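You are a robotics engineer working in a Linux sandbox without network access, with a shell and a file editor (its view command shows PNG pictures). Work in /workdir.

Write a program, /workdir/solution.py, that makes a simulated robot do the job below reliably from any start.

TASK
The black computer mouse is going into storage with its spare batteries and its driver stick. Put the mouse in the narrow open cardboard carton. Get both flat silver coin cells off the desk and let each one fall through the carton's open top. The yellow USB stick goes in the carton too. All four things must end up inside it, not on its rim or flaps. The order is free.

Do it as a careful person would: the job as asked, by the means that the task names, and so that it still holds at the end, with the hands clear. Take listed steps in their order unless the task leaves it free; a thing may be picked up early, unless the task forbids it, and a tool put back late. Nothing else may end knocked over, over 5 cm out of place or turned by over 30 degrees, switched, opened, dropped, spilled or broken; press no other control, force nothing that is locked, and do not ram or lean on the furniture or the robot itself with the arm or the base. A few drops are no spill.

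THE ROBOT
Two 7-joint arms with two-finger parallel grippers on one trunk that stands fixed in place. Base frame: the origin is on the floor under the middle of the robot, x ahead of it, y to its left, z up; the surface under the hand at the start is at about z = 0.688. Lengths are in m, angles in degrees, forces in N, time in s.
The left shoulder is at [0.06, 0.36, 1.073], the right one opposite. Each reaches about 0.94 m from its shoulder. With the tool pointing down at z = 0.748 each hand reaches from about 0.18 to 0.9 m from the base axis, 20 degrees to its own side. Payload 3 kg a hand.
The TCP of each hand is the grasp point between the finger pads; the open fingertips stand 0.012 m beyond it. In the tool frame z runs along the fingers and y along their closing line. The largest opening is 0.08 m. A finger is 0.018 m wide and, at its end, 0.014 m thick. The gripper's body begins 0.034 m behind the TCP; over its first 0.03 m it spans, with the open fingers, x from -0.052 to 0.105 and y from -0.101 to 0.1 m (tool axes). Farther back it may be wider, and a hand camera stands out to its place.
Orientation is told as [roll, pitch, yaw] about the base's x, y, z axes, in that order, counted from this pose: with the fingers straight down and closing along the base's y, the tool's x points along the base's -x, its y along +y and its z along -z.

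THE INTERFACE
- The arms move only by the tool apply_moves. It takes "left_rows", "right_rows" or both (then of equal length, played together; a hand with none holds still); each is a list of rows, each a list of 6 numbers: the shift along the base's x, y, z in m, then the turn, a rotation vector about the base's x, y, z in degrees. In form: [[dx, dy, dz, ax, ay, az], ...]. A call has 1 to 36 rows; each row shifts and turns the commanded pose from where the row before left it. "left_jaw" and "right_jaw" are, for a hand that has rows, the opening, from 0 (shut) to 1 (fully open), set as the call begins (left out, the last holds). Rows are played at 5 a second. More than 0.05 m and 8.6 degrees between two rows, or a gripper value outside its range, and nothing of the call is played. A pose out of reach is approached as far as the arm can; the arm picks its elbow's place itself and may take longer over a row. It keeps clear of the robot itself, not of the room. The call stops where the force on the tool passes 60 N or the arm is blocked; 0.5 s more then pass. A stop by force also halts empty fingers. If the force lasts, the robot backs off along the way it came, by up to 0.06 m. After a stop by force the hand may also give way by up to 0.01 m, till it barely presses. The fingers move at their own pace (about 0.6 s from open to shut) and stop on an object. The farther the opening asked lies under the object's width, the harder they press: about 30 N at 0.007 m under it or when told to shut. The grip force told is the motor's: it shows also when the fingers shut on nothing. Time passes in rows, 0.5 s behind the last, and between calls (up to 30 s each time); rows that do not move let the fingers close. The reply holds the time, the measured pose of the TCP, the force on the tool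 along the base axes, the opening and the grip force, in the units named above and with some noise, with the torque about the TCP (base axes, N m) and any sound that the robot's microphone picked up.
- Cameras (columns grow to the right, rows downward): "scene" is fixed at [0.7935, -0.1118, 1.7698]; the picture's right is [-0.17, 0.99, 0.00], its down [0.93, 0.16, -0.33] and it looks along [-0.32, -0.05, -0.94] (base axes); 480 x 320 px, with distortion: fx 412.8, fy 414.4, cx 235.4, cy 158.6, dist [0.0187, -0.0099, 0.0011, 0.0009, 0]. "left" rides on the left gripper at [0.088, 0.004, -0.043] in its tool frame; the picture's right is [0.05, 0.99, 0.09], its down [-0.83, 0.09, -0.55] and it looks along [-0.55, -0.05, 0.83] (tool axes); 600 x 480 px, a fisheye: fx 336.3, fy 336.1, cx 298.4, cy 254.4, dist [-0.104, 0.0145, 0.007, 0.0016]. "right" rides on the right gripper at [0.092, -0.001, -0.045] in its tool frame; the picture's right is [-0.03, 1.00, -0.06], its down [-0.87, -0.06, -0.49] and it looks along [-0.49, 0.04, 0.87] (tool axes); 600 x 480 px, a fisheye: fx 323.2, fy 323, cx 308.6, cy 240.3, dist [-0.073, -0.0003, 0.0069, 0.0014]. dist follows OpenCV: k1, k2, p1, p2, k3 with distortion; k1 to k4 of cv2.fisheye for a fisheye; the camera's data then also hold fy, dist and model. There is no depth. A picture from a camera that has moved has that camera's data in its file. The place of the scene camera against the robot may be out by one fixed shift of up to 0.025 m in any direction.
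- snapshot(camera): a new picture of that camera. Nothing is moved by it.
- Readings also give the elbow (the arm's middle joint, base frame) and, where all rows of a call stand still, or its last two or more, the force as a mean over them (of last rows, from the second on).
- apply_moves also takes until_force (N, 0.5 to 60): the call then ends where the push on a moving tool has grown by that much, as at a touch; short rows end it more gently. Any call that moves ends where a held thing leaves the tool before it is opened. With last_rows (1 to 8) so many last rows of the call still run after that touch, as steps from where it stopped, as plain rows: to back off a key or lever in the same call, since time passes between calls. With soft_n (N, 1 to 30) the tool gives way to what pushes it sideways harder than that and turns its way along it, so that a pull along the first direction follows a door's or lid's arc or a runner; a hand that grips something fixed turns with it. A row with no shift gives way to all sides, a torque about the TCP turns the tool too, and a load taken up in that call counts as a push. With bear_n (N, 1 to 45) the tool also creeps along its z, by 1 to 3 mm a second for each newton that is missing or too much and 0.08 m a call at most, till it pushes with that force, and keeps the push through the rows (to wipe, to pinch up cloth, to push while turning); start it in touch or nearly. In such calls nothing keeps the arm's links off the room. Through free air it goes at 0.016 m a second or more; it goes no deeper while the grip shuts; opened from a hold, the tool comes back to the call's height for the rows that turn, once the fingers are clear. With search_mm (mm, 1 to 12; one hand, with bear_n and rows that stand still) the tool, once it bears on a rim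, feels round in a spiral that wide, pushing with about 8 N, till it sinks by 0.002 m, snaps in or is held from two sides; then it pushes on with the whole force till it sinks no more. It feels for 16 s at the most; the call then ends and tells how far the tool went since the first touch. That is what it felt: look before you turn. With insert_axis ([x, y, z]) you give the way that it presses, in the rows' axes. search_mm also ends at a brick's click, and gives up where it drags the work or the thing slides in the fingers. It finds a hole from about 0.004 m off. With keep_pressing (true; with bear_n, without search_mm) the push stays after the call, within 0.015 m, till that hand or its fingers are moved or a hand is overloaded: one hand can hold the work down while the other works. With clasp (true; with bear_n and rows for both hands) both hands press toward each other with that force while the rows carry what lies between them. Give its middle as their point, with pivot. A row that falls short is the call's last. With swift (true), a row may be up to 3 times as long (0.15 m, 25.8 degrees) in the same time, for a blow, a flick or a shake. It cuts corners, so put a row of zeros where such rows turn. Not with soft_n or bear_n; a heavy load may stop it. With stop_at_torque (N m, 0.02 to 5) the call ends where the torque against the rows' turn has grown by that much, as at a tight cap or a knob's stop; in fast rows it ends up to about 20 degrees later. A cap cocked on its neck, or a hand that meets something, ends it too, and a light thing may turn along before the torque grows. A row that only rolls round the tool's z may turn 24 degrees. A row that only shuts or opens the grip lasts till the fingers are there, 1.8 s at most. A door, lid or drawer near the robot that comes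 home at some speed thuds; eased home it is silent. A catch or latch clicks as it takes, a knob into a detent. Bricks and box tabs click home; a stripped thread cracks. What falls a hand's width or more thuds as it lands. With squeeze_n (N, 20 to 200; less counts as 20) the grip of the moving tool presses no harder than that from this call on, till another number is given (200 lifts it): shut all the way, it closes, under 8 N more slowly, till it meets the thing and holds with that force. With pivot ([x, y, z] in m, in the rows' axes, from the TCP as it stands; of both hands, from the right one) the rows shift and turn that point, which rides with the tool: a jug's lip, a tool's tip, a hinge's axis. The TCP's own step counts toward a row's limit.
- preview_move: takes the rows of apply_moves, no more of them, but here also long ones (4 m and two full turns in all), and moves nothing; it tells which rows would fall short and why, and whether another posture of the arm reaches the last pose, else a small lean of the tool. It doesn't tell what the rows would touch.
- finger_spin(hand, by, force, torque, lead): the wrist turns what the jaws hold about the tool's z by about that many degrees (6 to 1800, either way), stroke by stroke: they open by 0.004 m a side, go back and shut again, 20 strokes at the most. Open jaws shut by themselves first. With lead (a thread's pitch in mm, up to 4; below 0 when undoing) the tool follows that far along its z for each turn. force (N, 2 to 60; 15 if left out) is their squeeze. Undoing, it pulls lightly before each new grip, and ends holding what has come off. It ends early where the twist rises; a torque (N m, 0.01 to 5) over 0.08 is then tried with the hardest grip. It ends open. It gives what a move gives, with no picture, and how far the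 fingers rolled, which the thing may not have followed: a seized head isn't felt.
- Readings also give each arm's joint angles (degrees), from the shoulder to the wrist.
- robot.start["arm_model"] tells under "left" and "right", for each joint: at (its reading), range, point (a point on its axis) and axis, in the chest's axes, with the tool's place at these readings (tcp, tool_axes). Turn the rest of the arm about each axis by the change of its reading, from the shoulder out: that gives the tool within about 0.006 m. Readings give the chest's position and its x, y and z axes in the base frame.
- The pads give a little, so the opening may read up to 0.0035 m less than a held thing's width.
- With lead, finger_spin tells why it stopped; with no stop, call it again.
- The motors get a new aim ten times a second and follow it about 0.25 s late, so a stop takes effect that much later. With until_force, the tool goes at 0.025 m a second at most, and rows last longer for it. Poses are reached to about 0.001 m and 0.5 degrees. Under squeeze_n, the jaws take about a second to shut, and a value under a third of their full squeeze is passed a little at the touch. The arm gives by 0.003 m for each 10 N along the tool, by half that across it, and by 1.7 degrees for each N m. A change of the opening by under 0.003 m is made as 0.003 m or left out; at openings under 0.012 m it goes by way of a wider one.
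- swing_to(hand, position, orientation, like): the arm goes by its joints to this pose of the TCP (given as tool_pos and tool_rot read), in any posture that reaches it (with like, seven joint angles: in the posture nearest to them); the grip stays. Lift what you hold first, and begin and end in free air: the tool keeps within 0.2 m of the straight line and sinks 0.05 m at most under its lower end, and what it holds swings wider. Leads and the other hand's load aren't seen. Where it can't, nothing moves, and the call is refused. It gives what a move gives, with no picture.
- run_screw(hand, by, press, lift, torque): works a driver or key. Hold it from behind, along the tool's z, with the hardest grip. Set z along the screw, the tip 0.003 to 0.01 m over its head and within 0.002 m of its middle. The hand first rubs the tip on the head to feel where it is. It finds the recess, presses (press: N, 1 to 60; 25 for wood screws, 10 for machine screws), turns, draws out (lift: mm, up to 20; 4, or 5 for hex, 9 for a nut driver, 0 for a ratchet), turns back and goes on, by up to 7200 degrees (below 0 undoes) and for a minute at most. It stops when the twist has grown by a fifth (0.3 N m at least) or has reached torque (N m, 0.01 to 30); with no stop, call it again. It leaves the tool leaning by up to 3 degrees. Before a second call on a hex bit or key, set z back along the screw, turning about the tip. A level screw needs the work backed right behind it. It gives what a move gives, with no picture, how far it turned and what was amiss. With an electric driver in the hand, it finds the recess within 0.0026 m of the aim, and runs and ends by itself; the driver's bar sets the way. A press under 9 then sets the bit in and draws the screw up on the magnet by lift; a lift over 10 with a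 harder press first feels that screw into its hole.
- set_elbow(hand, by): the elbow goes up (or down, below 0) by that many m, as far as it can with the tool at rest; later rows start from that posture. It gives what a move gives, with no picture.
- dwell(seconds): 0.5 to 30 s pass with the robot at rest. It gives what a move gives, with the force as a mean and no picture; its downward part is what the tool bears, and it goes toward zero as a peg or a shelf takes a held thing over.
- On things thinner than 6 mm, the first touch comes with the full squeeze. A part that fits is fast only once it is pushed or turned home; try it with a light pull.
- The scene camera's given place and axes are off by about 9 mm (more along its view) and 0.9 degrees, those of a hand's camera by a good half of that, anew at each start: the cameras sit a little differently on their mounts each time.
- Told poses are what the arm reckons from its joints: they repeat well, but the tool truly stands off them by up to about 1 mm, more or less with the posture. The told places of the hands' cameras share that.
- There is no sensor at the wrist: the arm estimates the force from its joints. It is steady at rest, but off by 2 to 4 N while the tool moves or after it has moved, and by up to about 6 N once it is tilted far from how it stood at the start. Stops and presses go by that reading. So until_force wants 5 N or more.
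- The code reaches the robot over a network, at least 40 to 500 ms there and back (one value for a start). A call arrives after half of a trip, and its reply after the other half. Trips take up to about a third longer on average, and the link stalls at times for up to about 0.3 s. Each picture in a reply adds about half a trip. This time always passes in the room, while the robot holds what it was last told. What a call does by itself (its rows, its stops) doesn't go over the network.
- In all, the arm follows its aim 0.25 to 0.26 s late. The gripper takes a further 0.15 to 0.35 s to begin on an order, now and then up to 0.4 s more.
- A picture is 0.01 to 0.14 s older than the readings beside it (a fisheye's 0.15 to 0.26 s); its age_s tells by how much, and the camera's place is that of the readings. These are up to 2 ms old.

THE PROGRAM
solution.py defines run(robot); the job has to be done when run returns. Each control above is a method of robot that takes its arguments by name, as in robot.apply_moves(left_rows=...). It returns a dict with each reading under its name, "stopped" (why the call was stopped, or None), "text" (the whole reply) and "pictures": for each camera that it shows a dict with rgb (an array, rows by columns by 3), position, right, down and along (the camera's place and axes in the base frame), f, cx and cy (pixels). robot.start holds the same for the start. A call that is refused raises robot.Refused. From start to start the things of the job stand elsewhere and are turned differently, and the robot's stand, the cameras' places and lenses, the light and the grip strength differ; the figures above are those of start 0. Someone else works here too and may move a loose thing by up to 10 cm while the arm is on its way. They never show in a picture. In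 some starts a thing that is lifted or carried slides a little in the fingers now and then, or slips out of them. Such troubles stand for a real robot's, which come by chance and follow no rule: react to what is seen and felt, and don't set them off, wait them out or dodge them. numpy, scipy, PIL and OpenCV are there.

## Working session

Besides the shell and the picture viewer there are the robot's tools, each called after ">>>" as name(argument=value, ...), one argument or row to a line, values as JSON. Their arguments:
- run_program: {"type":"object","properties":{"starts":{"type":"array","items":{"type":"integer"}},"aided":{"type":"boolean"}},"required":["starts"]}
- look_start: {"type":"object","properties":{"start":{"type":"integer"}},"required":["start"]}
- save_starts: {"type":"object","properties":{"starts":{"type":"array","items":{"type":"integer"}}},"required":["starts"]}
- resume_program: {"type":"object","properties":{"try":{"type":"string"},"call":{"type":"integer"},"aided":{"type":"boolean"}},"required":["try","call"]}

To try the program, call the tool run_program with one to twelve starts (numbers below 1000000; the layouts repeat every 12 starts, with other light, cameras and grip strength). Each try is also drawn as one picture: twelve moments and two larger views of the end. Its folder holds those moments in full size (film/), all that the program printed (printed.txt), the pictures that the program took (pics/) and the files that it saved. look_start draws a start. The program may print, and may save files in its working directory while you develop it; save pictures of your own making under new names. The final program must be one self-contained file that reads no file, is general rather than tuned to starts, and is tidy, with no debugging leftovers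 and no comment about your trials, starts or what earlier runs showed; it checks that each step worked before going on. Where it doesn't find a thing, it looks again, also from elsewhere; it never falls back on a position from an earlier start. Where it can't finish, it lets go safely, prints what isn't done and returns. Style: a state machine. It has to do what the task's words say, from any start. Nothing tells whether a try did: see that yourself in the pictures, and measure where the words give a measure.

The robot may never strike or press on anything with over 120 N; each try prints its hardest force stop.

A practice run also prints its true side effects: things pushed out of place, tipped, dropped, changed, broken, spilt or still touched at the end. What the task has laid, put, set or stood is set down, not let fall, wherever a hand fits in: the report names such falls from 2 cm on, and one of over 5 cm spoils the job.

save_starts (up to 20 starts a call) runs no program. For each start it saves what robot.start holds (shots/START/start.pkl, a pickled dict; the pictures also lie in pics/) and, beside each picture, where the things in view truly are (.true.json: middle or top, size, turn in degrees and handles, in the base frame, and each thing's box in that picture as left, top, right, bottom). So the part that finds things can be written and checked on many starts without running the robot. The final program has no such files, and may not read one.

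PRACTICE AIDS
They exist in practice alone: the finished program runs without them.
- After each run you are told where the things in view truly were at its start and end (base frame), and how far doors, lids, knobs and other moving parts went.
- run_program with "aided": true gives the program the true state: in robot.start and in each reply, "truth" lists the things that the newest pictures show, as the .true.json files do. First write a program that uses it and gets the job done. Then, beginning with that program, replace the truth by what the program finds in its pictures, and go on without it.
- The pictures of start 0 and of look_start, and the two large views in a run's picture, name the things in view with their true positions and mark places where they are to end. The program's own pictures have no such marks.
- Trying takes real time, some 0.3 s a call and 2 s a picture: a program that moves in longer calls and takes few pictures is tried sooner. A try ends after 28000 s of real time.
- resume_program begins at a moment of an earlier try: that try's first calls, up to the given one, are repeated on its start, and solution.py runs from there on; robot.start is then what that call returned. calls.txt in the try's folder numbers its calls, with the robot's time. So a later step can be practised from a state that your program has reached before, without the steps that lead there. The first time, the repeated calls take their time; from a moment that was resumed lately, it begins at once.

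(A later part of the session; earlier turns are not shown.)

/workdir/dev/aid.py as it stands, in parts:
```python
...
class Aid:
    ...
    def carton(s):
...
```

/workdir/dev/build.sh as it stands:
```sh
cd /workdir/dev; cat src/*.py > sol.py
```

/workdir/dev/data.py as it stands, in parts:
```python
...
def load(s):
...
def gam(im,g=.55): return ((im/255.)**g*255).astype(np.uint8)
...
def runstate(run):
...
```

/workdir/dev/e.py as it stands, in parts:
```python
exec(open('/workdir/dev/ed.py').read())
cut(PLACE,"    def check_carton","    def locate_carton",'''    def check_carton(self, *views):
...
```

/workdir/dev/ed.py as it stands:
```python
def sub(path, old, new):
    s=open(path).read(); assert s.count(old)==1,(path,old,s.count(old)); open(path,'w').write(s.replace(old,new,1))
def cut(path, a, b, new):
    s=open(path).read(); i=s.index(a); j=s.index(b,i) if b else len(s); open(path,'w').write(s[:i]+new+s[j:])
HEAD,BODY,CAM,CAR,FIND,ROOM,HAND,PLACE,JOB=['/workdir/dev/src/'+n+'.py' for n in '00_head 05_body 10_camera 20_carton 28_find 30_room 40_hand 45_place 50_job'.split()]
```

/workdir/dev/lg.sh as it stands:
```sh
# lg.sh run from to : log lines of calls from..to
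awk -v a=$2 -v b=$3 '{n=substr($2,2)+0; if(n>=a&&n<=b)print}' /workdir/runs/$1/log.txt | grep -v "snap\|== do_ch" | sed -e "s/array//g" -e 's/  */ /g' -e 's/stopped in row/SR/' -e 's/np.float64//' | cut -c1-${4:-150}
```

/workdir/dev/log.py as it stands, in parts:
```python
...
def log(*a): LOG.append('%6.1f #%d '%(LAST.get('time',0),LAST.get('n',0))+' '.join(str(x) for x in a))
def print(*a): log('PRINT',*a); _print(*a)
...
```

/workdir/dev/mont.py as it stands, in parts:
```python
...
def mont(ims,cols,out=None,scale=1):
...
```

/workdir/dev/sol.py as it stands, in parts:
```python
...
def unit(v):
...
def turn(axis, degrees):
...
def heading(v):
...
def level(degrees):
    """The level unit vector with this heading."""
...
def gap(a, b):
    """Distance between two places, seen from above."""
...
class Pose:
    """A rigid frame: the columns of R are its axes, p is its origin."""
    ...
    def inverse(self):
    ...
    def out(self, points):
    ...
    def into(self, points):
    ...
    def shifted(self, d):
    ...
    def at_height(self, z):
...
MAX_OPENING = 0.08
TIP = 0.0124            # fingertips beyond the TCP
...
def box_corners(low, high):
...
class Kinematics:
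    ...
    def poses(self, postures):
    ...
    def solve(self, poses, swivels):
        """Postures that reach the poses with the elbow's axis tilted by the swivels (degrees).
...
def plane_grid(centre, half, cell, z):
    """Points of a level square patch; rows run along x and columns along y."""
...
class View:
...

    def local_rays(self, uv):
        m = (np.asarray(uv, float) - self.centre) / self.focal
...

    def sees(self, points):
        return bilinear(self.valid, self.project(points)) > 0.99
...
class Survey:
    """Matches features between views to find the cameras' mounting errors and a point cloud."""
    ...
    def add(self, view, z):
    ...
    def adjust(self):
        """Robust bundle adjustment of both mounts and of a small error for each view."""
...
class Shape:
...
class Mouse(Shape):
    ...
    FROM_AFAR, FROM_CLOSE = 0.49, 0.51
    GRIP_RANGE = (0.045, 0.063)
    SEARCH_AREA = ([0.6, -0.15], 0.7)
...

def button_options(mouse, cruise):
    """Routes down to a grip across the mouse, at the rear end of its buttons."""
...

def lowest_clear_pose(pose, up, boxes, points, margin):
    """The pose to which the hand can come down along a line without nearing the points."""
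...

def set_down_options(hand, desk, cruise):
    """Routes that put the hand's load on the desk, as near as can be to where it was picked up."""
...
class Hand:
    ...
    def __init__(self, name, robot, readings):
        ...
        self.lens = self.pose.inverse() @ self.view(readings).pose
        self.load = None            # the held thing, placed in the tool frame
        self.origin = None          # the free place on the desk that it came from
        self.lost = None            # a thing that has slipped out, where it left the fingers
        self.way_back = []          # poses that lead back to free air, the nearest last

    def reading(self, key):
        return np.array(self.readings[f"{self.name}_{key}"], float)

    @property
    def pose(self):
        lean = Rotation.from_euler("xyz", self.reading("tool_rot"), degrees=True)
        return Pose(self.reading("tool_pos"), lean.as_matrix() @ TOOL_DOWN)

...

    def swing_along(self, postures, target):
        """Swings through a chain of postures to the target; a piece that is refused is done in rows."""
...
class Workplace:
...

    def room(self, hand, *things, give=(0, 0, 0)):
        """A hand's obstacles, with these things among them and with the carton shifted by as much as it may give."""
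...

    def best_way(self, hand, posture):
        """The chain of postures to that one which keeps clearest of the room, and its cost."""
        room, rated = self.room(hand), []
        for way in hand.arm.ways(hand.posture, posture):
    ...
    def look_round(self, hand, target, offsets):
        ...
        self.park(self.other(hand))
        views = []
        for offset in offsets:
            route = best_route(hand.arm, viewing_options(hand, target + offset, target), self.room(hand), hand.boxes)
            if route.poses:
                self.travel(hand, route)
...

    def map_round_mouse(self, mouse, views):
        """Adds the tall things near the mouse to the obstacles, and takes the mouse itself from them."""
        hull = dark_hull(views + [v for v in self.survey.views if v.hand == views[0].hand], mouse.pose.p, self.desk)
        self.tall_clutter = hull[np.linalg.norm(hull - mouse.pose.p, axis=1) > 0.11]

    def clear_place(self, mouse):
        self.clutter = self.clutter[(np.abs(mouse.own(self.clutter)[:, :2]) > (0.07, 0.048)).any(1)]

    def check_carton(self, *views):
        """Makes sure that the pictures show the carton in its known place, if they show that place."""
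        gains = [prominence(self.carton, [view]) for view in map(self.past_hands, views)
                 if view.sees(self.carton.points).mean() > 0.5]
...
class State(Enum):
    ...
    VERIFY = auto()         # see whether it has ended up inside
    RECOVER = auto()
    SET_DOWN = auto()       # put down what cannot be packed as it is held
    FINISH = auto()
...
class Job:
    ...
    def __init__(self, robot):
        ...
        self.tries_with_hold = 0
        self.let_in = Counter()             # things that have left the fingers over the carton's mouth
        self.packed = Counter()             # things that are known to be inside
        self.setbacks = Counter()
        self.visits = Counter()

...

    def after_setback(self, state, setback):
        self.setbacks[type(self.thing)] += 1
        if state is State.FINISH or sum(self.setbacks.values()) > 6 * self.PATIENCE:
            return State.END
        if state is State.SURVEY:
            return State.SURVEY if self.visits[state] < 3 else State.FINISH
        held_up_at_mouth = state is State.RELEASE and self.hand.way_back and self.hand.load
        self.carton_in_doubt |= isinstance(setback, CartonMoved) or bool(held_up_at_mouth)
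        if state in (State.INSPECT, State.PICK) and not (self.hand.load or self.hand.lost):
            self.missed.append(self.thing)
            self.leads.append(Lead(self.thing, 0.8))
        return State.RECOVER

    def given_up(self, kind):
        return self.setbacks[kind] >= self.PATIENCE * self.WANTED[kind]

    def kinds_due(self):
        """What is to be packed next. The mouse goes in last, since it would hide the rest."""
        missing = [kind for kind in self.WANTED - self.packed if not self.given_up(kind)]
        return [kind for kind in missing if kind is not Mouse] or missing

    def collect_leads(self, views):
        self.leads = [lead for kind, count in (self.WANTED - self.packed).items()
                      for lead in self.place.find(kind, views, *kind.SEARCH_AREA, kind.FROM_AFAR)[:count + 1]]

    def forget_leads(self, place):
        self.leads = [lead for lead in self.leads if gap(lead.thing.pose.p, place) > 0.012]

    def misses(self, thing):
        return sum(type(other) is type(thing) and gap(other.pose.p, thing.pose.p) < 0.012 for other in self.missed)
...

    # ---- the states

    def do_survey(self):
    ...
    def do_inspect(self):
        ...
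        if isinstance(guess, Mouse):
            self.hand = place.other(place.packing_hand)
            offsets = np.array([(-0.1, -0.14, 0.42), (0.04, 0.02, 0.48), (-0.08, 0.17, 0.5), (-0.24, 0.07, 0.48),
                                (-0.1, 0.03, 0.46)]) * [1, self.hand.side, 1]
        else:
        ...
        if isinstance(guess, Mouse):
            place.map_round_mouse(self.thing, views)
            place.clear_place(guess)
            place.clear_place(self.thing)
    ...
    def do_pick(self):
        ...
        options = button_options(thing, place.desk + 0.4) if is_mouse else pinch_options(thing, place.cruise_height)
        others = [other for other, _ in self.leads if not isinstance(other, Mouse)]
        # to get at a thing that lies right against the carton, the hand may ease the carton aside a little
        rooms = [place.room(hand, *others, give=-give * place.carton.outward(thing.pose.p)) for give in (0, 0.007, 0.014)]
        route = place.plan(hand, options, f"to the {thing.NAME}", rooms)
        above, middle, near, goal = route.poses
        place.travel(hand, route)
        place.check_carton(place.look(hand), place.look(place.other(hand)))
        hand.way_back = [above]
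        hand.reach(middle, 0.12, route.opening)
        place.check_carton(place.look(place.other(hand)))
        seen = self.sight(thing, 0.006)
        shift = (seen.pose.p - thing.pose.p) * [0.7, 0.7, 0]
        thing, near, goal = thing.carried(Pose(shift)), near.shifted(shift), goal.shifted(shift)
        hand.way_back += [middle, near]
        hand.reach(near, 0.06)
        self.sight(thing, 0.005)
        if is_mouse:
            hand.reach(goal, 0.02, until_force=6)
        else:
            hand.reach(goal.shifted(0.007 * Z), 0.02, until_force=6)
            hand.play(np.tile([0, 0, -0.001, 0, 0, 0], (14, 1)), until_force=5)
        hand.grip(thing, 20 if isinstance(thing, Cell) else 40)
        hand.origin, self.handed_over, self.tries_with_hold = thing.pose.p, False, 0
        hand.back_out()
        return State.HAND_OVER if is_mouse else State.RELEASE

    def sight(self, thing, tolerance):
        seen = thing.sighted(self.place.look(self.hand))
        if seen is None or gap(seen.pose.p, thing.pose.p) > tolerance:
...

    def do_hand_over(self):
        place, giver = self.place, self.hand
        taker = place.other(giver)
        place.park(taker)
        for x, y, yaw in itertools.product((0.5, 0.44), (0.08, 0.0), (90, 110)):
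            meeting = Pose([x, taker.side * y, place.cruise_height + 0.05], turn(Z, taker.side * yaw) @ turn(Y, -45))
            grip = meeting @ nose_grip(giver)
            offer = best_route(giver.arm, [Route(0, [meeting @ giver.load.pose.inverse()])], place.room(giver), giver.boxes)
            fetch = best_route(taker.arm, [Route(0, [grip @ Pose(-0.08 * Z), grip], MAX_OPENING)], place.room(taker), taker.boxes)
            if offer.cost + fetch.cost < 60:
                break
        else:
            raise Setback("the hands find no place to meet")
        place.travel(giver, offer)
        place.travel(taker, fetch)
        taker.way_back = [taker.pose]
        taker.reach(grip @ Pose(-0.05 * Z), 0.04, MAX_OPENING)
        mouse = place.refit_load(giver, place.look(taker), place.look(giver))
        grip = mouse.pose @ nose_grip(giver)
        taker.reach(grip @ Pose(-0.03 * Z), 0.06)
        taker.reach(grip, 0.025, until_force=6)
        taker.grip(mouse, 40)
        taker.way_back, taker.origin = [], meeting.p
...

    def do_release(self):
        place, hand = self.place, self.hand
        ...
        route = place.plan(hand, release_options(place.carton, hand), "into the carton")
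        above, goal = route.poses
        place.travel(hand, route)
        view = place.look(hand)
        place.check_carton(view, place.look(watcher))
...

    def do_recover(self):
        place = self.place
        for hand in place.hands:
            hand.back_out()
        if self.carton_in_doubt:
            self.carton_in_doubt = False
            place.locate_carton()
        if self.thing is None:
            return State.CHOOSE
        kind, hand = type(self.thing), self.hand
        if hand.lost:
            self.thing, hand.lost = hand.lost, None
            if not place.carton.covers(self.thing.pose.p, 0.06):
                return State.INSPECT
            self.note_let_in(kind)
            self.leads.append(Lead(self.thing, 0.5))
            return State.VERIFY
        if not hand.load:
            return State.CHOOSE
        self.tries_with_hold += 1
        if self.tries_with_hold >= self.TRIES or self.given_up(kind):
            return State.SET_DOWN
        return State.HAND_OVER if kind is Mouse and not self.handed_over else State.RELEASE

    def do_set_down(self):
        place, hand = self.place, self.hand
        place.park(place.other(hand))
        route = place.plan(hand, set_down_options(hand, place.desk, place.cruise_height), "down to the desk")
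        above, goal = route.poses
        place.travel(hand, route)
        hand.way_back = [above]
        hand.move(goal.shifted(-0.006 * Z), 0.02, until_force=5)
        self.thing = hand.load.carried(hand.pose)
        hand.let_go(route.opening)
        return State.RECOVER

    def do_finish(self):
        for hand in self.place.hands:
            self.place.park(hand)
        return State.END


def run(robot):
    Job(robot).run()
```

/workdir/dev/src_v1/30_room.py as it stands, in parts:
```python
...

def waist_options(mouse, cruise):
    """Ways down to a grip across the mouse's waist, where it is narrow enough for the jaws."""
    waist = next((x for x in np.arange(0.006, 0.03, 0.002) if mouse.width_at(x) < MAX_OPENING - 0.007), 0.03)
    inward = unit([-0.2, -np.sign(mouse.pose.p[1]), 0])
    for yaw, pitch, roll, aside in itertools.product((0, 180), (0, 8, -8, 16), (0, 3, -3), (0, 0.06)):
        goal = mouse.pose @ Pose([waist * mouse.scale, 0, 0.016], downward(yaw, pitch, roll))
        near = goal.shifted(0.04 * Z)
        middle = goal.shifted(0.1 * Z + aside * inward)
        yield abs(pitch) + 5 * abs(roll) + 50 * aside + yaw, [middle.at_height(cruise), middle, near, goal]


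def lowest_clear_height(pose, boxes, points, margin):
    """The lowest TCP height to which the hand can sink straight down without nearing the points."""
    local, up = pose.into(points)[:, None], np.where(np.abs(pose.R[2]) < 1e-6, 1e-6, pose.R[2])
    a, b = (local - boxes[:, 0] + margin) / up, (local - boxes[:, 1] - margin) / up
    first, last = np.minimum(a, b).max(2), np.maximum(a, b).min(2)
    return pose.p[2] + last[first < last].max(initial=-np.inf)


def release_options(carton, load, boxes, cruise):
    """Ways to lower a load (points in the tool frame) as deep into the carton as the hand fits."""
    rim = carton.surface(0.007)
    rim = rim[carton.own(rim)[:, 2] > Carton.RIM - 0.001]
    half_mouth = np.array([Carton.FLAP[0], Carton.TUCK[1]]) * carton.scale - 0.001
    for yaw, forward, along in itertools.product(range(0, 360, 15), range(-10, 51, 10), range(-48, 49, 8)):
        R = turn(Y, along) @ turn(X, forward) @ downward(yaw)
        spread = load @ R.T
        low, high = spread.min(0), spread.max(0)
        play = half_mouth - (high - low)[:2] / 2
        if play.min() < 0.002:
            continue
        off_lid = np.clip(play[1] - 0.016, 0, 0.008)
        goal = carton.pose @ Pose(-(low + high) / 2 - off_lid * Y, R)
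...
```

```bash
cd /workdir && n=$(grep "PRINT pick: the left hand missed" runs/019_start24/log.txt | awk '{print substr($2,2)}'); grep "> plan\|> find ('coin" runs/019_start24/log.txt | sed -e 's/  */ /g' | cut -c1-130 | sed -n 5,18p; sh dev/lg.sh 019_start24 $((n-6)) $((n+1)) 150
```

```text
 169.6 #76 > find ('coin cell', [([0.57, 0.117], 0, 0.94)]) 0.1s
 169.6 #76 > plan (63, '[0.57, 0.117, 0.704][0, -28, 0]', np.float64(0.033), [112, 26, -75, 144, 42, 9, 3]) 2.9s
 218.1 #102 > find ('coin cell', [([0.5772, 0.0453], 0, 0.95)]) 0.1s
 218.1 #102 > plan (3, '[0.582, -0.025, 0.701][0, 0, 37]', np.float64(0.031), [36, 26, 0, 104, 0, 51, 73]) 0.1s
 261.1 #123 > plan (192, '[0.674, 0.12, 0.832][25, -14, -155]', 0.025, [16, 27, 0, 106, 39, 47, -163]) 0.4s
 316.7 #151 > find ('coin cell', [([0.5782, 0.0453], 0, 0.95)]) 0.1s
 316.7 #151 > plan (31, '[0.58, 0.046, 0.704][0, -21, 7]', np.float64(0.033), [34, 12, 0, 129, -32, 26, 69]) 1.9s
 360.1 #171 > plan (168, '[0.673, 0.115, 0.825][0, -28, -92]', 0.026, [17, 27, 0, 106, 39, 47, -103]) 0.8s
 400.5 #192 > find ('coin cell', []) 0.1s
 484.2 #241 > find ('coin cell', [([0.731, 0.573], 0, 0.5), ([0.743, 0.582], 0, 0.5)]) 2.3s
 503.8 #249 > find ('coin cell', []) 0.1s
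 517.3 #257 > find ('coin cell', [([0.744, 0.581], 0, 0.61)]) 0.1s
 517.3 #257 > plan (0, '[0.744, 0.581, 0.701][0, 0, 0]', np.float64(0.033), [-18, 38, 0, 83, 0, 59, -18]) 0.1s
 567.8 #284 > find ('coin cell', []) 0.1s
 534.6 #268 apply l [0.7436, 0.5817, 0.7313] [0, 0, 0] w 0.033 F [1.0, 0.2, 1.0] 
 534.6 #268 TRUE U [0.692, 0.126, 0.7] 125.0 83
 534.6 #268 TRUE U [0.745, 0.676, 0.692] -109.0 90
 536.0 #269 TRUE U [0.692, 0.126, 0.7] 125.0 83
 536.0 #269 TRUE U [0.745, 0.676, 0.692] -109.0 90
 536.0 #270 TRUE U [0.692, 0.126, 0.7] 125.0 83
 536.0 #270 TRUE U [0.745, 0.676, 0.692] -109.0 90
 539.5 #271 apply l [0.7429, 0.5817, 0.7082] [0, 0, 0] w 0.033 F [0.2, -0.1, -0.8] 
 539.5 #271 TRUE U [0.692, 0.126, 0.7] 125.0 83
 539.5 #271 TRUE U [0.745, 0.676, 0.692] -109.0 90
 542.4 #272 apply l [0.7435, 0.5819, 0.7028] [0, 0, 0] w 0.033 F [1.4, -0.8, -0.6] SR 10 (left hand): the force on the tool changed by as much as was 
 542.4 #272 TRUE U [0.692, 0.126, 0.7] 125.0 83
 542.4 #272 TRUE U [0.745, 0.676, 0.692] -109.0 90
 546.3 #273 apply l [0.743, 0.5821, 0.7026] [0, 0, 0] w 0.0 F [1.1, -1.2, -0.2] 
 546.3 #273 TRUE U [0.692, 0.126, 0.7] 125.0 83
 546.3 #273 TRUE U [0.745, 0.676, 0.692] -109.0 90
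 548.9 #274 apply l [0.743, 0.5821, 0.7026] [0, 0, 0] w 0.033 F [1.2, -1.1, -0.3] 
 548.9 #274 TRUE U [0.692, 0.126, 0.7] 125.0 83
 548.9 #274 TRUE U [0.745, 0.676, 0.692] -109.0 90
 548.9 #274 PRINT pick: the left hand missed the coin cell
 548.9 #274 == do_recover
 553.7 #275 apply l [0.7441, 0.5798, 0.9359] [0, 0, 0] w 0.033 F [-0.1, -0.3, -0.8] 
 553.7 #275 TRUE U [0.692, 0.126, 0.7] 125.0 83
 553.7 #275 TRUE U [0.745, 0.676, 0.692] -109.0 90
 553.7 #275 == do_inspect
```

```bash
cd /workdir && cat > dev/scores.py <<'E'
import sys,re,ast,numpy as np,pickle,glob,collections
S=collections.defaultdict(list)
for run in sys.argv[1:]:
    sh=pickle.load(open(f'{run}/shots.pkl','rb')); state=''
    for l in open(f'{run}/log.txt'):
        if '== do_' in l: state=l.split()[-1]
        if '> find' not in l: continue
        n=int(l.split()[1][1:]); name,L=ast.literal_eval(l.split('> find ')[1].rsplit(' ',1)[0])
        T=[t['centre'][:2] for h,p,r,T in sh if n-(60 if state!='do_inspect' else 9)<r['n']<=n for t in T or [] if t['name'].replace('old ','')==name.lower()]
        for p,y,s in L:
            ok=any(np.hypot(*np.subtract(p,c))<.016 for c in T)
            S[name,state=='do_inspect',ok].append((s,run.split('_start')[1]))
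for k in sorted(S):
    v=sorted(S[k],reverse=not k[2]); print(k[0],'close' if k[1] else 'afar',k[2],len(v),' '.join(f'{s}@{r}' for s,r in v[:7]))
E
python3 dev/scores.py runs/019_start* runs/018_start*
```

```text
USB stick afar True 18 0.63@26 0.64@27 0.64@30 0.65@35 0.66@6 0.67@4 0.7@28
USB stick close False 2 0.77@6 0.69@28
USB stick close True 59 0.6@28 0.61@4 0.71@4 0.71@6 0.72@30 0.75@35 0.76@25
coin cell afar False 10 0.52@27 0.52@25 0.51@31 0.51@3 0.51@3 0.51@29 0.51@26
coin cell afar True 43 0.59@35 0.76@32 0.76@8 0.77@26 0.78@29 0.79@25 0.8@14
coin cell close False 3 0.7@35 0.63@31 0.61@24
coin cell close True 76 0.81@35 0.85@25 0.88@24 0.88@25 0.89@26 0.89@31 0.89@31
mouse afar False 2 0.8@24 0.75@24
mouse afar True 30 0.71@27 0.8@14 0.81@14 0.81@26 0.83@30 0.83@6 0.84@28
mouse close False 5 0.66@9 0.66@34 0.65@29 0.65@25 0.65@24
mouse close True 20 0.65@26 0.68@26 0.72@34 0.73@28 0.73@6 0.73@9 0.74@14
```

```bash
cd /workdir && diff -rq dev/src dev/src_v3; grep -n "PLAIN_INSIDE\|def prominence\|def locate_carton\|RESTS\|FROM_AFAR" dev/src/*.py | cut -c1-140
```

```text
Files dev/src/20_carton.py and dev/src_v3/20_carton.py differ
Files dev/src/28_find.py and dev/src_v3/28_find.py differ
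Files dev/src/45_place.py and dev/src_v3/45_place.py differ
dev/src/20_carton.py:56:                uv, normal, _, strength = find_edges(view, now.place(pieces), reach, shape.PLAIN_INSIDE)
dev/src/20_carton.py:77:            _, _, offset, strength = find_edges(view, pieces, 3, shape.PLAIN_INSIDE)
dev/src/20_carton.py:87:    PLAIN_INSIDE = False
dev/src/20_carton.py:264:def prominence(carton, views):
dev/src/28_find.py:48:    FROM_AFAR, FROM_CLOSE = 0.5, 0.6        # the least scores that count as a sighting
dev/src/28_find.py:62:                for index in peaks(score, 15, cls.FROM_AFAR)]
dev/src/28_find.py:85:    FROM_AFAR, FROM_CLOSE = 0.4, 0.58
dev/src/28_find.py:121:    NAME, PLAIN_INSIDE = "mouse", True
dev/src/28_find.py:123:    FROM_AFAR, FROM_CLOSE = 0.49, 0.51
dev/src/28_find.py:127:    RESTS = ((Pose(), 0), (Pose(0.034 * Z, turn(Y, 11) @ turn(X, 180)), 0.3), (Pose(0.02 * Z), 1))
dev/src/28_find.py:168:        for rest, looseness in cls.RESTS:
dev/src/45_place.py:177:    def locate_carton(self):
dev/src/50_job.py:73:                      for lead in self.place.find(kind, views, *kind.SEARCH_AREA, kind.FROM_AFAR)[:count + 1]]
```

```bash
cd /workdir && python3 - <<'E'
exec(open('dev/ed.py').read())
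sub(FIND,"FROM_AFAR, FROM_CLOSE = 0.5, 0.6        #","FROM_AFAR, FROM_CLOSE = 0.55, 0.72      #")
sub(FIND,"peaks(score, 15, cls.FROM_AFAR)]","peaks(score, 15, 0.5)]")
sub(FIND,"GRIP_RANGE = (0.045, 0.063)","GRIP_RANGE = (0.045, 0.067)")
cut(CAM,'    def local_rays','    def sees','')

cut(ROOM,'def button_options','def lowest_clear_pose','''def waist_options(mouse, cruise):
    """Routes down to a grip across the mouse: at the rear of its buttons or, if it is overturned, by its sole's rim."""
    overturned = mouse.pose.R[2, 2] < 0
    over = turn(X, 180 * overturned)
    grip = [Mouse.BUTTONS[0] * mouse.scale + 0.002, 0, 0.002 if overturned else 0.012 * mouse.scale + TIP]
    up, inward = mouse.pose.R @ over @ Z, unit([-0.2, -np.sign(mouse.pose.p[1]), 0])
    for yaw, pitch, roll, aside in itertools.product((0, 180), (0, 8, -8, 16), (0, 3, -3), (0, 0.06)):
        goal = mouse.pose @ Pose(grip, over @ downward(yaw, pitch, roll))
        near, middle = goal.shifted(0.035 * up), goal.shifted(0.09 * up + aside * inward)
        cost = abs(pitch) + 5 * abs(roll) + 50 * aside + yaw
        yield Route(cost, [middle.at_height(cruise), middle, near, goal], MAX_OPENING)


def held_over(giver):
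    """The half turn about its length of a mouse that is held from below, else no turn."""
    return turn(X, 180 * (giver.load.pose.R[2, 2] > 0))


def nose_grip(giver):
    """The second hand's grip in the held mouse's frame: from the nose, just short of the first hand's fingers."""
    mouse = giver.load
    pads = mouse.pose.into(box_corners(*giver.boxes()[0]))
    return Pose([pads[:, 0].max() + 0.0035 + TIP, 0, 0.019 * mouse.scale], held_over(giver) @ downward(180, -90))


def way_in(goal, run_up, cruise, opening=None):
    """The route that comes down from the cruising height and ends with a run along the fingers."""
    before = goal @ Pose(-run_up * Z)
    return Route(0, [before.at_height(max(cruise, before.p[2])), before, goal], opening)


''')
cut(ROOM,'def set_down_options',None,'''def set_down_options(hand, places, cruise):
    """Routes that lay the hand's load flat on one of the places, each of which comes with a cost."""
    opening, load = min(hand.width + 0.02, MAX_OPENING), hand.load.points
    pitch = min(range(-30, 46, 3), key=lambda pitch: np.ptp(load @ downward(0, pitch)[2]))
    under = -(load @ downward(0, pitch)[2]).min()
    for (place, cost), yaw in itertools.product(places, range(-180, 180, 45)):
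        R = downward(yaw, pitch)
        goal = Pose(place - R @ load.mean(0), R).at_height(place[2] + under)
        askew = abs(heading(R @ hand.load.pose.R[:, 0]))
        yield Route(cost + 0.2 * askew, [goal.at_height(cruise + under), goal], opening)


''')

cut(PLACE,'    def room(self','    def best_way','''    def room(self, *things, give=(0, 0, 0)):
        """The obstacles, with these things among them and with the carton shifted by as much as it may give."""
        fixed = [self.carton.surface(0.004) + give, self.monitor] if self.carton else []
        return Room(self.desk, np.vstack(fixed + [thing.points for thing in things]),
                    np.vstack([self.clutter, self.tall_clutter]))

    def bare_places(self):
        """Places on the desk, each with a cost: for the desk's edge or other things nearby, and for a long reach."""
        places, cloud = plane_grid((0.58, 0.06), 0.24, 0.04, self.desk).reshape(-1, 3), self.survey.cloud
        sides = ConvexHull(cloud[np.abs(cloud[:, 2] - self.desk - 0.015) < 0.02, :2]).equations
        to_edge = -(places[:, :2] @ sides[:, :2].T + sides[:, 2]).max(1)
        to_things = cKDTree(np.vstack([self.clutter, self.carton.points])[:, :2]).query(places[:, :2], 6)[0][:, -1]
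        reach = np.array([max(gap(hand.arm.shoulder, place) for hand in self.hands) for place in places])
        shortfalls = np.maximum([0.13 - to_edge, 0.12 - to_things, reach - 0.72], 0)
        return list(zip(places, (1000, 600, 500) @ shortfalls))

    def plan(self, hand, options, where, rooms=None):
        """The best of the routes in the first of the rooms that has a free one."""
        options = list(options)
        for room in rooms or [self.room(self.other(hand))]:
            route = best_route(hand.arm, options, room, hand.boxes)
            if route.poses:
                return route
        raise Setback(f"the {hand.name} hand finds no free way {where}")

    def plan_meeting(self, giver, taker):
        """Routes of both hands to where the mouse changes hands: nose up, and if possible low over a bare place."""
        room, cruise, costs, meetings = self.room(), self.cruise_height + 0.05, [], []
        for (place, cost), height, yaw in itertools.product(self.bare_places(), (0.15, 0.22, cruise - self.desk),
                                                            (65, 90, 115)):
            costs.append(cost + 250 * height + 0.2 * abs(yaw - 90))
            meetings.append(Pose(place + height * Z, turn(Z, taker.side * yaw) @ turn(Y, -45) @ held_over(giver)))
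        held, grip = giver.load.pose.inverse(), nose_grip(giver)
        offers = [way_in(meeting @ held, 0.11, cruise) for meeting in meetings]
        fetches = [way_in(meeting @ grip, 0.08, cruise, MAX_OPENING) for meeting in meetings]
        for hand, routes in ((giver, offers), (taker, fetches)):
            spare = hand.arm.solve([route.poses[-1] for route in routes], np.zeros(len(routes)))[1]
            costs = np.where(spare > 3, costs, np.inf)
        best, least = None, np.inf
        for k in np.argsort(costs):
            if costs[k] >= least:
                break
            fetch = best_route(taker.arm, [fetches[k]], room, taker.boxes)
            offer = best_route(giver.arm, [offers[k]] if costs[k] + fetch.cost < least else [], room, giver.boxes)
            if costs[k] + fetch.cost + offer.cost < least:
                best, least = (offer, fetch), costs[k] + fetch.cost + offer.cost
        if not best:
            raise Setback("the hands find no place to meet")
        log("   meeting", round(least), round(best[0].cost), round(best[1].cost), best[1].poses[-1].p - self.desk * Z, round(heading(best[0].poses[-1].R[:, 2])))
        return best

''')
sub(PLACE,"room, rated = self.room(hand), []","room, rated = self.room(self.other(hand)), []")
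sub(PLACE,'''        views = []
        for offset in offsets:
            route = best_route(hand.arm, viewing_options(hand, target + offset, target), self.room(hand), hand.boxes)
''','''        room, views = self.room(self.other(hand)), []
        for offset in offsets:
            route = best_route(hand.arm, viewing_options(hand, target + offset, target), room, hand.boxes)
''')
cut(PLACE,'    def map_round_mouse','    def check_carton','''    def map_round_mouse(self, mouse, views):
        """Adds the tall things that hang over the mouse's own place, such as a microphone, to the obstacles."""
        views = views + [view for view in self.survey.views if view.hand == views[0].hand]
        self.tall_clutter = dark_hull(views, mouse.pose.p, self.desk)

    def clear_place(self, mouse):
        """Takes the mouse itself from the obstacles."""
        self.clutter = self.clutter[(np.abs(mouse.own(self.clutter)[:, :2]) > (0.07, 0.048)).any(1)]
        self.tall_clutter = self.tall_clutter[np.linalg.norm(self.tall_clutter - mouse.pose.p, axis=1) > 0.11]

''')

sub(HAND,"        self.origin = None          # the free place on the desk that it came from\n","")

sub(JOB,'''    RECOVER = auto()
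''','''    RECOVER = auto()        # get back to free air after a setback
    FIND_CARTON = auto()
''')
cut(JOB,'    def after_setback','    def kinds_due','''    def after_setback(self, state, setback):
        self.setbacks.update([type(self.thing), state])
        if state is State.FINISH:
            return State.END
        if state is State.SURVEY:
            return State.SURVEY if self.setbacks[state] < self.TRIES else State.FINISH
        if state is State.SET_DOWN and self.setbacks[state] >= self.TRIES:
            return State.FINISH
        held_up_at_mouth = state is State.RELEASE and self.hand.way_back and self.hand.load
        self.carton_in_doubt |= isinstance(setback, CartonMoved) or bool(held_up_at_mouth)
        if state in (State.INSPECT, State.PICK) and not (self.hand.load or self.hand.lost):
            self.missed.append(self.thing)
            self.leads.append(Lead(self.thing, 0.8))
        return State.RECOVER

    @property
    def carton_gone(self):
        return self.setbacks[State.FIND_CARTON] >= self.TRIES

    def given_up(self, kind):
        return self.carton_gone or self.setbacks[kind] >= self.PATIENCE * self.WANTED[kind]

''')
cut(JOB,'    def collect_leads','    def forget_leads','''    def collect_leads(self, views):
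        """Notes where the missing things seem to lie. What has gone in at the mouth must show clearly to count."""
        self.leads = []
        for kind, count in (self.WANTED - self.packed).items():
            least = kind.FROM_AFAR + 0.1 * (self.let_in[kind] >= self.WANTED[kind])
            self.leads += self.place.find(kind, views, *kind.SEARCH_AREA, least)[:count + 1]

''')
sub(JOB,'''    # ---- the states
''','''    def hand_for_mouse(self, mouse):
        """The hand that will hand it over, unless that cannot get at it."""
        fetcher = self.place.other(self.place.packing_hand)
        too_far = gap(fetcher.arm.shoulder, mouse.pose.p) > 0.8
        in_reach = gap(self.place.packing_hand.arm.shoulder, mouse.pose.p) < 0.85
        return self.place.packing_hand if in_reach and (too_far or self.misses(mouse) >= 2) else fetcher

    def way_on(self):
        """What is to happen to the thing that is held."""
        if not isinstance(self.thing, Mouse) or self.handed_over:
            return State.RELEASE
        camera_at_tail = self.hand.load.pose.R[0, 0] < 0
        return State.HAND_OVER if camera_at_tail and self.hand is not self.place.packing_hand else State.SET_DOWN

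    def sight(self, thing, tolerance):
        """Makes sure that the thing still lies there, and gives how far it is off across the line of sight."""
        view = self.place.look(self.hand)
        seen = thing.sighted(view)
        if seen:
            ray, off = unit(thing.pose.p - view.pose.p), seen.pose.p - thing.pose.p
            off -= ray * (off @ ray)
            if np.linalg.norm(off) < tolerance:
                return off * [1, 1, 0]
        if self.misses(thing) < 2:
            raise Setback(f"the {thing.NAME} is no longer where it was")
        return np.zeros(3)      # it has been found here time and again, so it is this one view that fails

    # ---- the states
''')
cut(JOB,'''    def sight(self, thing, tolerance):
        seen =''','    def do_release','''    def do_hand_over(self):
        place, giver = self.place, self.hand
        taker = place.other(giver)
        place.park(taker)
        offer, fetch = place.plan_meeting(giver, taker)
        place.travel(giver, offer)
        giver.follow(offer.poses[1:], 0.12)
        place.travel(taker, fetch)
        taker.follow([fetch.poses[1], fetch.poses[2] @ Pose(-0.05 * Z)], 0.1, MAX_OPENING)
        mouse = place.refit_load(giver, place.look(taker), place.look(giver))
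        grip = mouse.pose @ nose_grip(giver)
        taker.reach(grip @ Pose(-0.03 * Z), 0.06)
        taker.reach(grip, 0.025, until_force=6)
        taker.grip(mouse, 40)
        self.hand, self.handed_over, self.tries_with_hold = taker, True, 0
        giver.let_go(MAX_OPENING)
        giver.back_out()
        taker.back_out()
        place.refit_load(taker, place.look(taker), place.look(giver))
        return State.RELEASE

''')
sub(JOB,'''            self.hand = place.other(place.packing_hand)
''','''            self.hand = self.hand_for_mouse(guess)
''')
sub(JOB,"* [1, self.hand.side, 1]","* [1, -place.packing_hand.side, 1]")
sub(JOB,'''            place.map_round_mouse(self.thing, views)
''','''            if not self.picked[Mouse]:
                place.map_round_mouse(self.thing, views)
''')
sub(JOB,'''        self.let_in = Counter() ''','''        self.picked = Counter()
        self.let_in = Counter() ''')
sub(JOB,"        self.setbacks = Counter()\n","        self.setbacks = Counter()           # by kind of thing and by state\n")
sub(JOB,"button_options(","waist_options(")
sub(JOB,'''        others = [other for other, _ in self.leads if not isinstance(other, Mouse)]
''','''        others = [place.other(hand)] + [other for other, _ in self.leads if not isinstance(other, Mouse)]
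''')
sub(JOB,"place.room(hand, *others, give","place.room(*others, give")
sub(JOB,'''        hand.way_back = [above]
        hand.reach(middle, 0.12, route.opening)
        place.check_carton(place.look(place.other(hand)))
        seen = self.sight(thing, 0.006)
        shift = (seen.pose.p - thing.pose.p) * [0.7, 0.7, 0]
        thing, near, goal = thing.carried(Pose(shift)), near.shifted(shift), goal.shifted(shift)
        hand.way_back += [middle, near]
        hand.reach(near, 0.06)
        self.sight(thing, 0.005)
        if is_mouse:
            hand.reach(goal, 0.02, until_force=6)
        else:
            hand.reach(goal.shifted(0.007 * Z), 0.02, until_force=6)
''','''        hand.follow([middle], 0.12, route.opening)
        place.check_carton(place.look(place.other(hand)))
        shift = 0.8 * self.sight(thing, 0.006)
        thing, near, goal = thing.carried(Pose(shift)), near.shifted(shift), goal.shifted(shift)
        hand.follow([near], 0.06)
        self.sight(thing, 0.005)
        if is_mouse:
            hand.follow([goal], 0.02, until_force=6)
        else:
            hand.follow([goal.shifted(0.007 * Z)], 0.02, until_force=6)
''')
sub(JOB,"above, middle, near, goal = route.poses","middle, near, goal = route.poses[1:]")
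sub(JOB,'''        hand.origin, self.handed_over, self.tries_with_hold = thing.pose.p, False, 0
        hand.back_out()
        return State.HAND_OVER if is_mouse else State.RELEASE
''','''        self.picked[type(thing)] += 1
        self.handed_over, self.tries_with_hold = False, 0
        hand.back_out()
        return self.way_on()
''')
sub(JOB,'''        above, goal = route.poses
        place.travel(hand, route)
        view =''','''        place.travel(hand, route)
        view =''')
sub(JOB,'''        hand.way_back = [above]
        hand.reach(goal, 0.025, until_force=6)
''','''        hand.follow(route.poses[1:], 0.025, until_force=6)
''')
cut(JOB,'    def do_recover','def run(robot)','''    def do_recover(self):
        place = self.place
        for hand in sorted(place.hands, key=lambda hand: bool(hand.load)):
            hand.back_out()
        if self.carton_in_doubt and not self.carton_gone:
            return State.FIND_CARTON
        if self.thing is None:
            return State.CHOOSE
        kind, hand = type(self.thing), self.hand
        if hand.lost:
            self.thing, hand.lost = hand.lost, None
            if not place.carton.covers(self.thing.pose.p, 0.06):
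                return State.INSPECT
            self.note_let_in(kind)
            self.leads.append(Lead(self.thing, 0.6))
            return State.VERIFY
        if not hand.load:
            return State.CHOOSE
        self.tries_with_hold += 1
        return State.SET_DOWN if self.tries_with_hold >= self.TRIES or self.given_up(kind) else self.way_on()

    def do_find_carton(self):
        self.place.locate_carton(25 * self.setbacks[State.FIND_CARTON])
        self.carton_in_doubt = False
        return State.RECOVER

    def do_set_down(self):
        place, hand = self.place, self.hand
        place.park(place.other(hand))
        route = place.plan(hand, set_down_options(hand, place.bare_places(), place.cruise_height), "down to the desk")
        place.travel(hand, route)
        hand.follow([route.poses[-1].shifted(0.04 * Z)], 0.1)
        self.leads.append(Lead(hand.put_down(0.046), 1.0))
        return State.CHOOSE

    def do_finish(self):
        for hand in self.place.hands:
            hand.back_out()
            if hand.load:
                hand.put_down(hand.pose.p[2] - self.place.desk)
            self.place.park(hand)
        return State.END


''')
sub(PLACE,'''    def locate_carton(self):
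        """Looks for the carton round the place where it was."""
        hand, known = self.packing_hand, self.carton
        toward = heading(hand.arm.shoulder - known.pose.p)
''','''    def locate_carton(self, aside):
        """Looks for the carton round the place where it was, from so many degrees aside of the shoulder."""
        hand, known = self.packing_hand, self.carton
        toward = heading(hand.arm.shoulder - known.pose.p) + hand.side * aside
''')
sub(HAND,'''    def swing_along(''','''    def follow(self, poses, speed, opening=None, **options):
        """Leaves free air through these poses and remembers the way back."""
        for pose in poses:
            self.way_back.append(self.pose)
            self.reach(pose, speed, opening, **options)

    def swing_along(''')
sub(HAND,'''        self.load = None
        self.set_opening(opening)
''','''        self.load = None
        self.set_opening(opening)

    def put_down(self, depth):
        """Lowers the load till it touches, by that much at most, lets go and gives it as it then lies."""
        self.way_back.append(self.pose)
        self.move(self.pose.shifted(-depth * Z), 0.02, until_force=5)
        thing = self.load.carried(self.pose)
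        self.let_go(min(self.width + 0.02, MAX_OPENING))
        self.back_out()
        return thing
''')
E
sh dev/build.sh; python3 -m pyflakes dev/sol.py 2>&1 | grep -v "'log'"; tail -5 dev/data.py | cut -c1-200; ls shots
```

```text
python3.13: No module named pyflakes
    uv=v.project(pts); lo=np.clip(uv.min(0)-pad,0,[580,460]).astype(int); hi=np.maximum((uv.max(0)+pad).astype(int),lo+20)
    im=gam(v.rgb[lo[1]:hi[1],lo[0]:hi[0],::-1],g); f=size/max(im.shape[:2]); return cv2.resize(im,None,fx=f,fy=f,interpolation=cv2.INTER_CUBIC)
def true_small(t,s,desk):
    if 'cell' in t['name']: return Cell(Pose(np.r_[t['centre'][:2],desk]),s)
    R=turn(Z,t['yaw']+90); return Stick(Pose(np.r_[t['centre'][:2],desk]+R[:,0]*.0065*s,R),s)
0
1
10
11
12
13
14
15
16
17
18
19
2
3
4
5
6
7
8
9
```

```bash
cd /workdir && python3 - <<'E'
exec(open('dev/ed.py').read())
s=open(JOB).read()
if 'self.setbacks[type(self.thing)] += 1' not in s:
    sub(JOB,'''        self.leads.append(Lead(hand.put_down(0.046), 1.0))
''','''        self.leads.append(Lead(hand.put_down(0.046), 1.0))
        self.setbacks[type(self.thing)] += 1
''')
E
sh dev/build.sh
cat >> dev/data.py <<'E'

def offline_place(run):
    st,V=runstate(run); s=int(run.split('start')[1])
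    class R: start=pickle.load(open(f'/workdir/shots/{s%12}/start.pkl','rb')); Refused=KeyError
    W=Workplace(R); W.survey=Survey(); W.desk=st['desk']
    for v in V[:10]: W.survey.add(v,W.desk)
    W.survey.adjust(); W.carton=st['carton']; W.clutter=st['clutter']; W.tall_clutter=st['tall']; W.monitor=monitor_points(W.survey.views,W.desk,W.carton.scale)
    return W,V
E
cat > dev/t6.py <<'E'
from data import *
from multiprocessing import Pool
cv2.setNumThreads(1)
def job(run):
    W,V=offline_place(run); L,R=W.hands; sc=W.carton.scale; out=[]
    sol.log=lambda *a:out.append(' '.join(map(str,a)))
    m=Mouse(Pose([.5,-.5,W.desk]),sc); R.load=m.carried(next(waist_options(m,1.2)).poses[-1].inverse()); R.readings['right_width']=.051*sc
    t=time.process_time(); o,f=W.plan_meeting(R,L); t=time.process_time()-t
    L.load=R.load; L.readings['left_width']=.051*sc; t2=time.process_time()
    sd=best_route(L.arm,set_down_options(L,W.bare_places(),W.cruise_height),W.room(),L.boxes); t2=time.process_time()-t2
    g=plane_grid((.62,.08),.35,.0025,W.desk); im=gam(np.clip(blend(W.survey.views,g,lambda x:x)*200,0,255)[:,:,::-1]).copy()
    px=lambda p:(int((p[1]-g[0,0,1])/.0025),int((p[0]-g[0,0,0])/.0025))
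    for p,c in W.bare_places():
        if c<25: cv2.circle(im,px(p),1,(0,255,0),-1)
    cv2.circle(im,px(o.poses[-1].out(R.load.pose.p)),8,(0,0,255),2)
    if sd.poses: cv2.circle(im,px(sd.poses[-1].out(L.load.pose.p)),5,(255,255,0),2)
    return f'{run[9:]} {out} {t:.1f}s setdown {sd.cost:.0f} {t2:.1f}s',im
with Pool(2) as p: R=p.map(job,sys.argv[1:])
print('\n'.join(r[0] for r in R)); mont([r[1] for r in R],4,'/tmp/a.png')
E
time OMP_NUM_THREADS=1 python3 dev/t6.py 019_start{24,25,26,27,28,29,30,31,32,33,34,35}
```

```text
24 ['   meeting 69 0 0 [ 0.62   -0.0017  0.2655] 90'] 0.6s setdown 32 0.2s
25 ['   meeting 38 0 0 [ 0.38   -0.0017  0.1971] 90'] 0.4s setdown 0 0.1s
26 ['   meeting 111 0 0 [0.66   0.1982 0.1994] 90'] 0.6s setdown 70 0.2s
27 ['   meeting 73 0 0 [0.54   0.2782 0.1991] 90'] 0.5s setdown 35 0.2s
28 ['   meeting 38 0 0 [0.62   0.0782 0.1997] 90'] 0.4s setdown 0 0.1s
29 ['   meeting 38 0 0 [0.42   0.1183 0.1967] 90'] 0.6s setdown 0 0.1s
30 ['   meeting 49 0 1 [0.5    0.2382 0.1996] 90'] 0.4s setdown 16 0.1s
31 ['   meeting 43 0 0 [ 0.66   -0.0018  0.1987] 90'] 0.4s setdown 5 0.1s
32 ['   meeting 52 0 0 [ 0.62   -0.0018  0.1986] 90'] 0.4s setdown 16 0.2s
33 ['   meeting 43 0 0 [0.58   0.1583 0.1954] 90'] 0.4s setdown 6 0.1s
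34 ['   meeting 89 0 0 [0.6277 0.1166 0.1964] 65'] 0.7s setdown 52 0.2s
35 ['   meeting 53 0 0 [0.7    0.0382 0.1987] 90'] 0.5s setdown 18 0.2s
real	0m43.427s
user	1m18.651s
sys	0m3.661s
```

View /tmp/a.png

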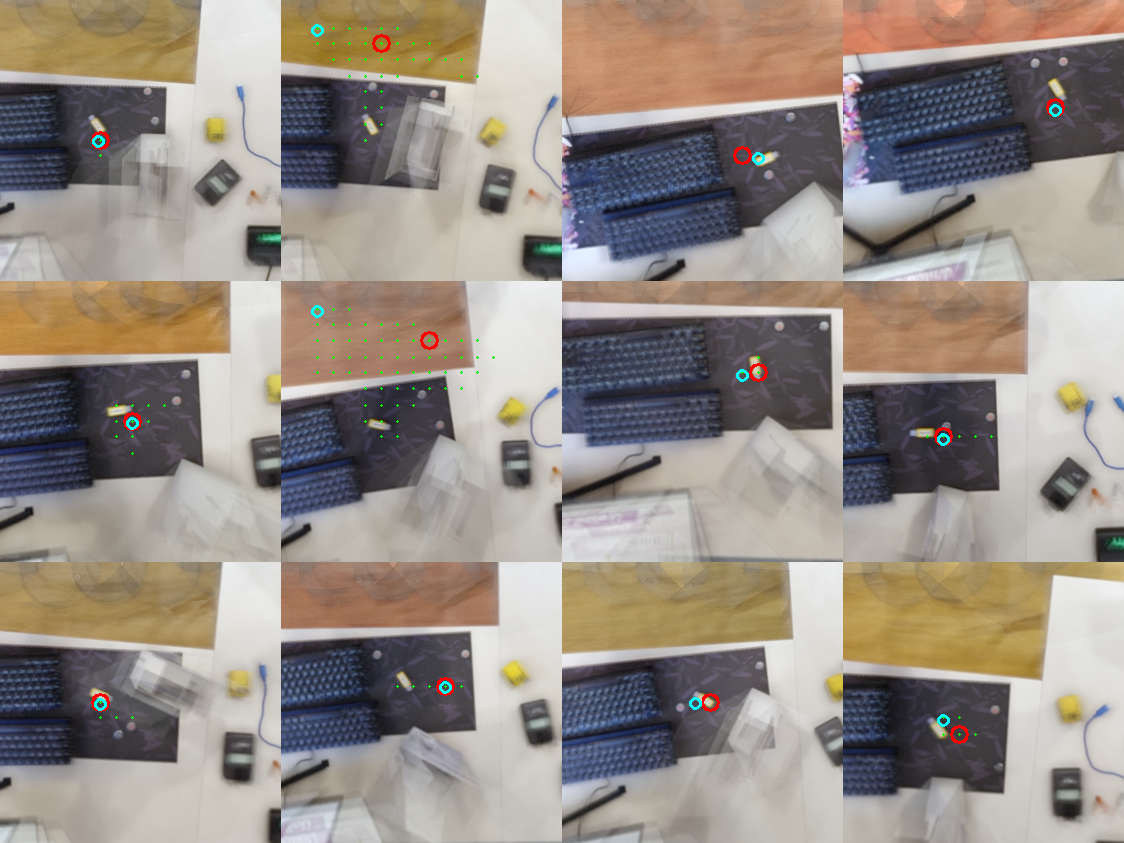

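```bash
cd /workdir && python3 - <<'E'
exec(open('dev/ed.py').read())
if 'sides = ConvexHull' in open(PLACE).read():
    cut(PLACE,'        sides = ConvexHull(','        to_things =','''        on_desk = cloud[(np.abs(cloud - [0, -0.1, self.desk + 0.015]) < (np.inf, 0.5, 0.02)).all(1)]
        outward = np.array([level(way) for way in range(155, 206, 5)]).T
        to_edge = (np.percentile(on_desk @ outward, 96, axis=0) + 0.02 - places @ outward).min(1)
''')
E
sh dev/build.sh; sed -i "s/mont(\[r\[1\] for r in R\],4,'\/tmp\/a.png')/mont([r[1] for r in R],6,'\/tmp\/a.png',.62)/" dev/t6.py; OMP_NUM_THREADS=1 python3 dev/t6.py 019_start{24,25,26,27,28,29,30,31,32,33,34,35} 018_start{3,4,6,8,9,14}
```

```text
24 ['   meeting 71 0 0 [ 0.66   -0.0017  0.2655] 90'] 0.6s setdown 42 0.2s
25 ['   meeting 69 0 0 [ 0.6677 -0.0434  0.1971] 65'] 0.4s setdown 33 0.1s
26 ['   meeting 117 0 0 [ 0.7    -0.0018  0.1994] 90'] 0.5s setdown 87 0.2s
27 ['   meeting 91 0 0 [0.58   0.1182 0.1991] 90'] 0.5s setdown 91 1.5s
28 ['   meeting 71 0 0 [0.66   0.0782 0.1997] 90'] 0.4s setdown 32 0.1s
29 ['   meeting 81 0 1 [0.7077 0.0366 0.1967] 65'] 0.5s setdown 48 0.2s
30 ['   meeting 80 0 4 [0.5477 0.1965 0.1996] 65'] 0.4s setdown 52 0.1s
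31 ['   meeting 41 0 0 [ 0.66   -0.0018  0.1987] 90'] 0.3s setdown 4 0.1s
32 ['   meeting 93 0 0 [ 0.7    -0.0018  0.1986] 90'] 0.4s setdown 57 0.1s
33 ['   meeting 83 0 0 [0.62   0.0383 0.1954] 90'] 0.4s setdown 79 0.4s
34 ['   meeting 89 0 0 [0.66   0.0783 0.2664] 90'] 0.5s setdown 55 0.2s
35 ['   meeting 90 0 0 [ 0.7    -0.0418  0.1987] 90'] 0.6s setdown 54 0.2s
3 ['   meeting 92 0 0 [0.58   0.1182 0.199 ] 90'] 0.5s setdown 62 0.2s
4 ['   meeting 56 0 0 [0.66   0.0382 0.1998] 90'] 0.4s setdown 19 0.2s
6 ['   meeting 72 0 4 [0.5477 0.1965 0.1996] 65'] 0.4s setdown 44 0.1s
8 ['   meeting 63 0 0 [0.7    0.0382 0.1986] 90'] 0.4s setdown 26 0.1s
9 ['   meeting 86 0 0 [0.62   0.0383 0.1955] 90'] 0.5s setdown 81 0.4s
14 ['   meeting 117 0 0 [ 0.7    -0.0018  0.1994] 90'] 0.5s setdown 96 0.2s
```

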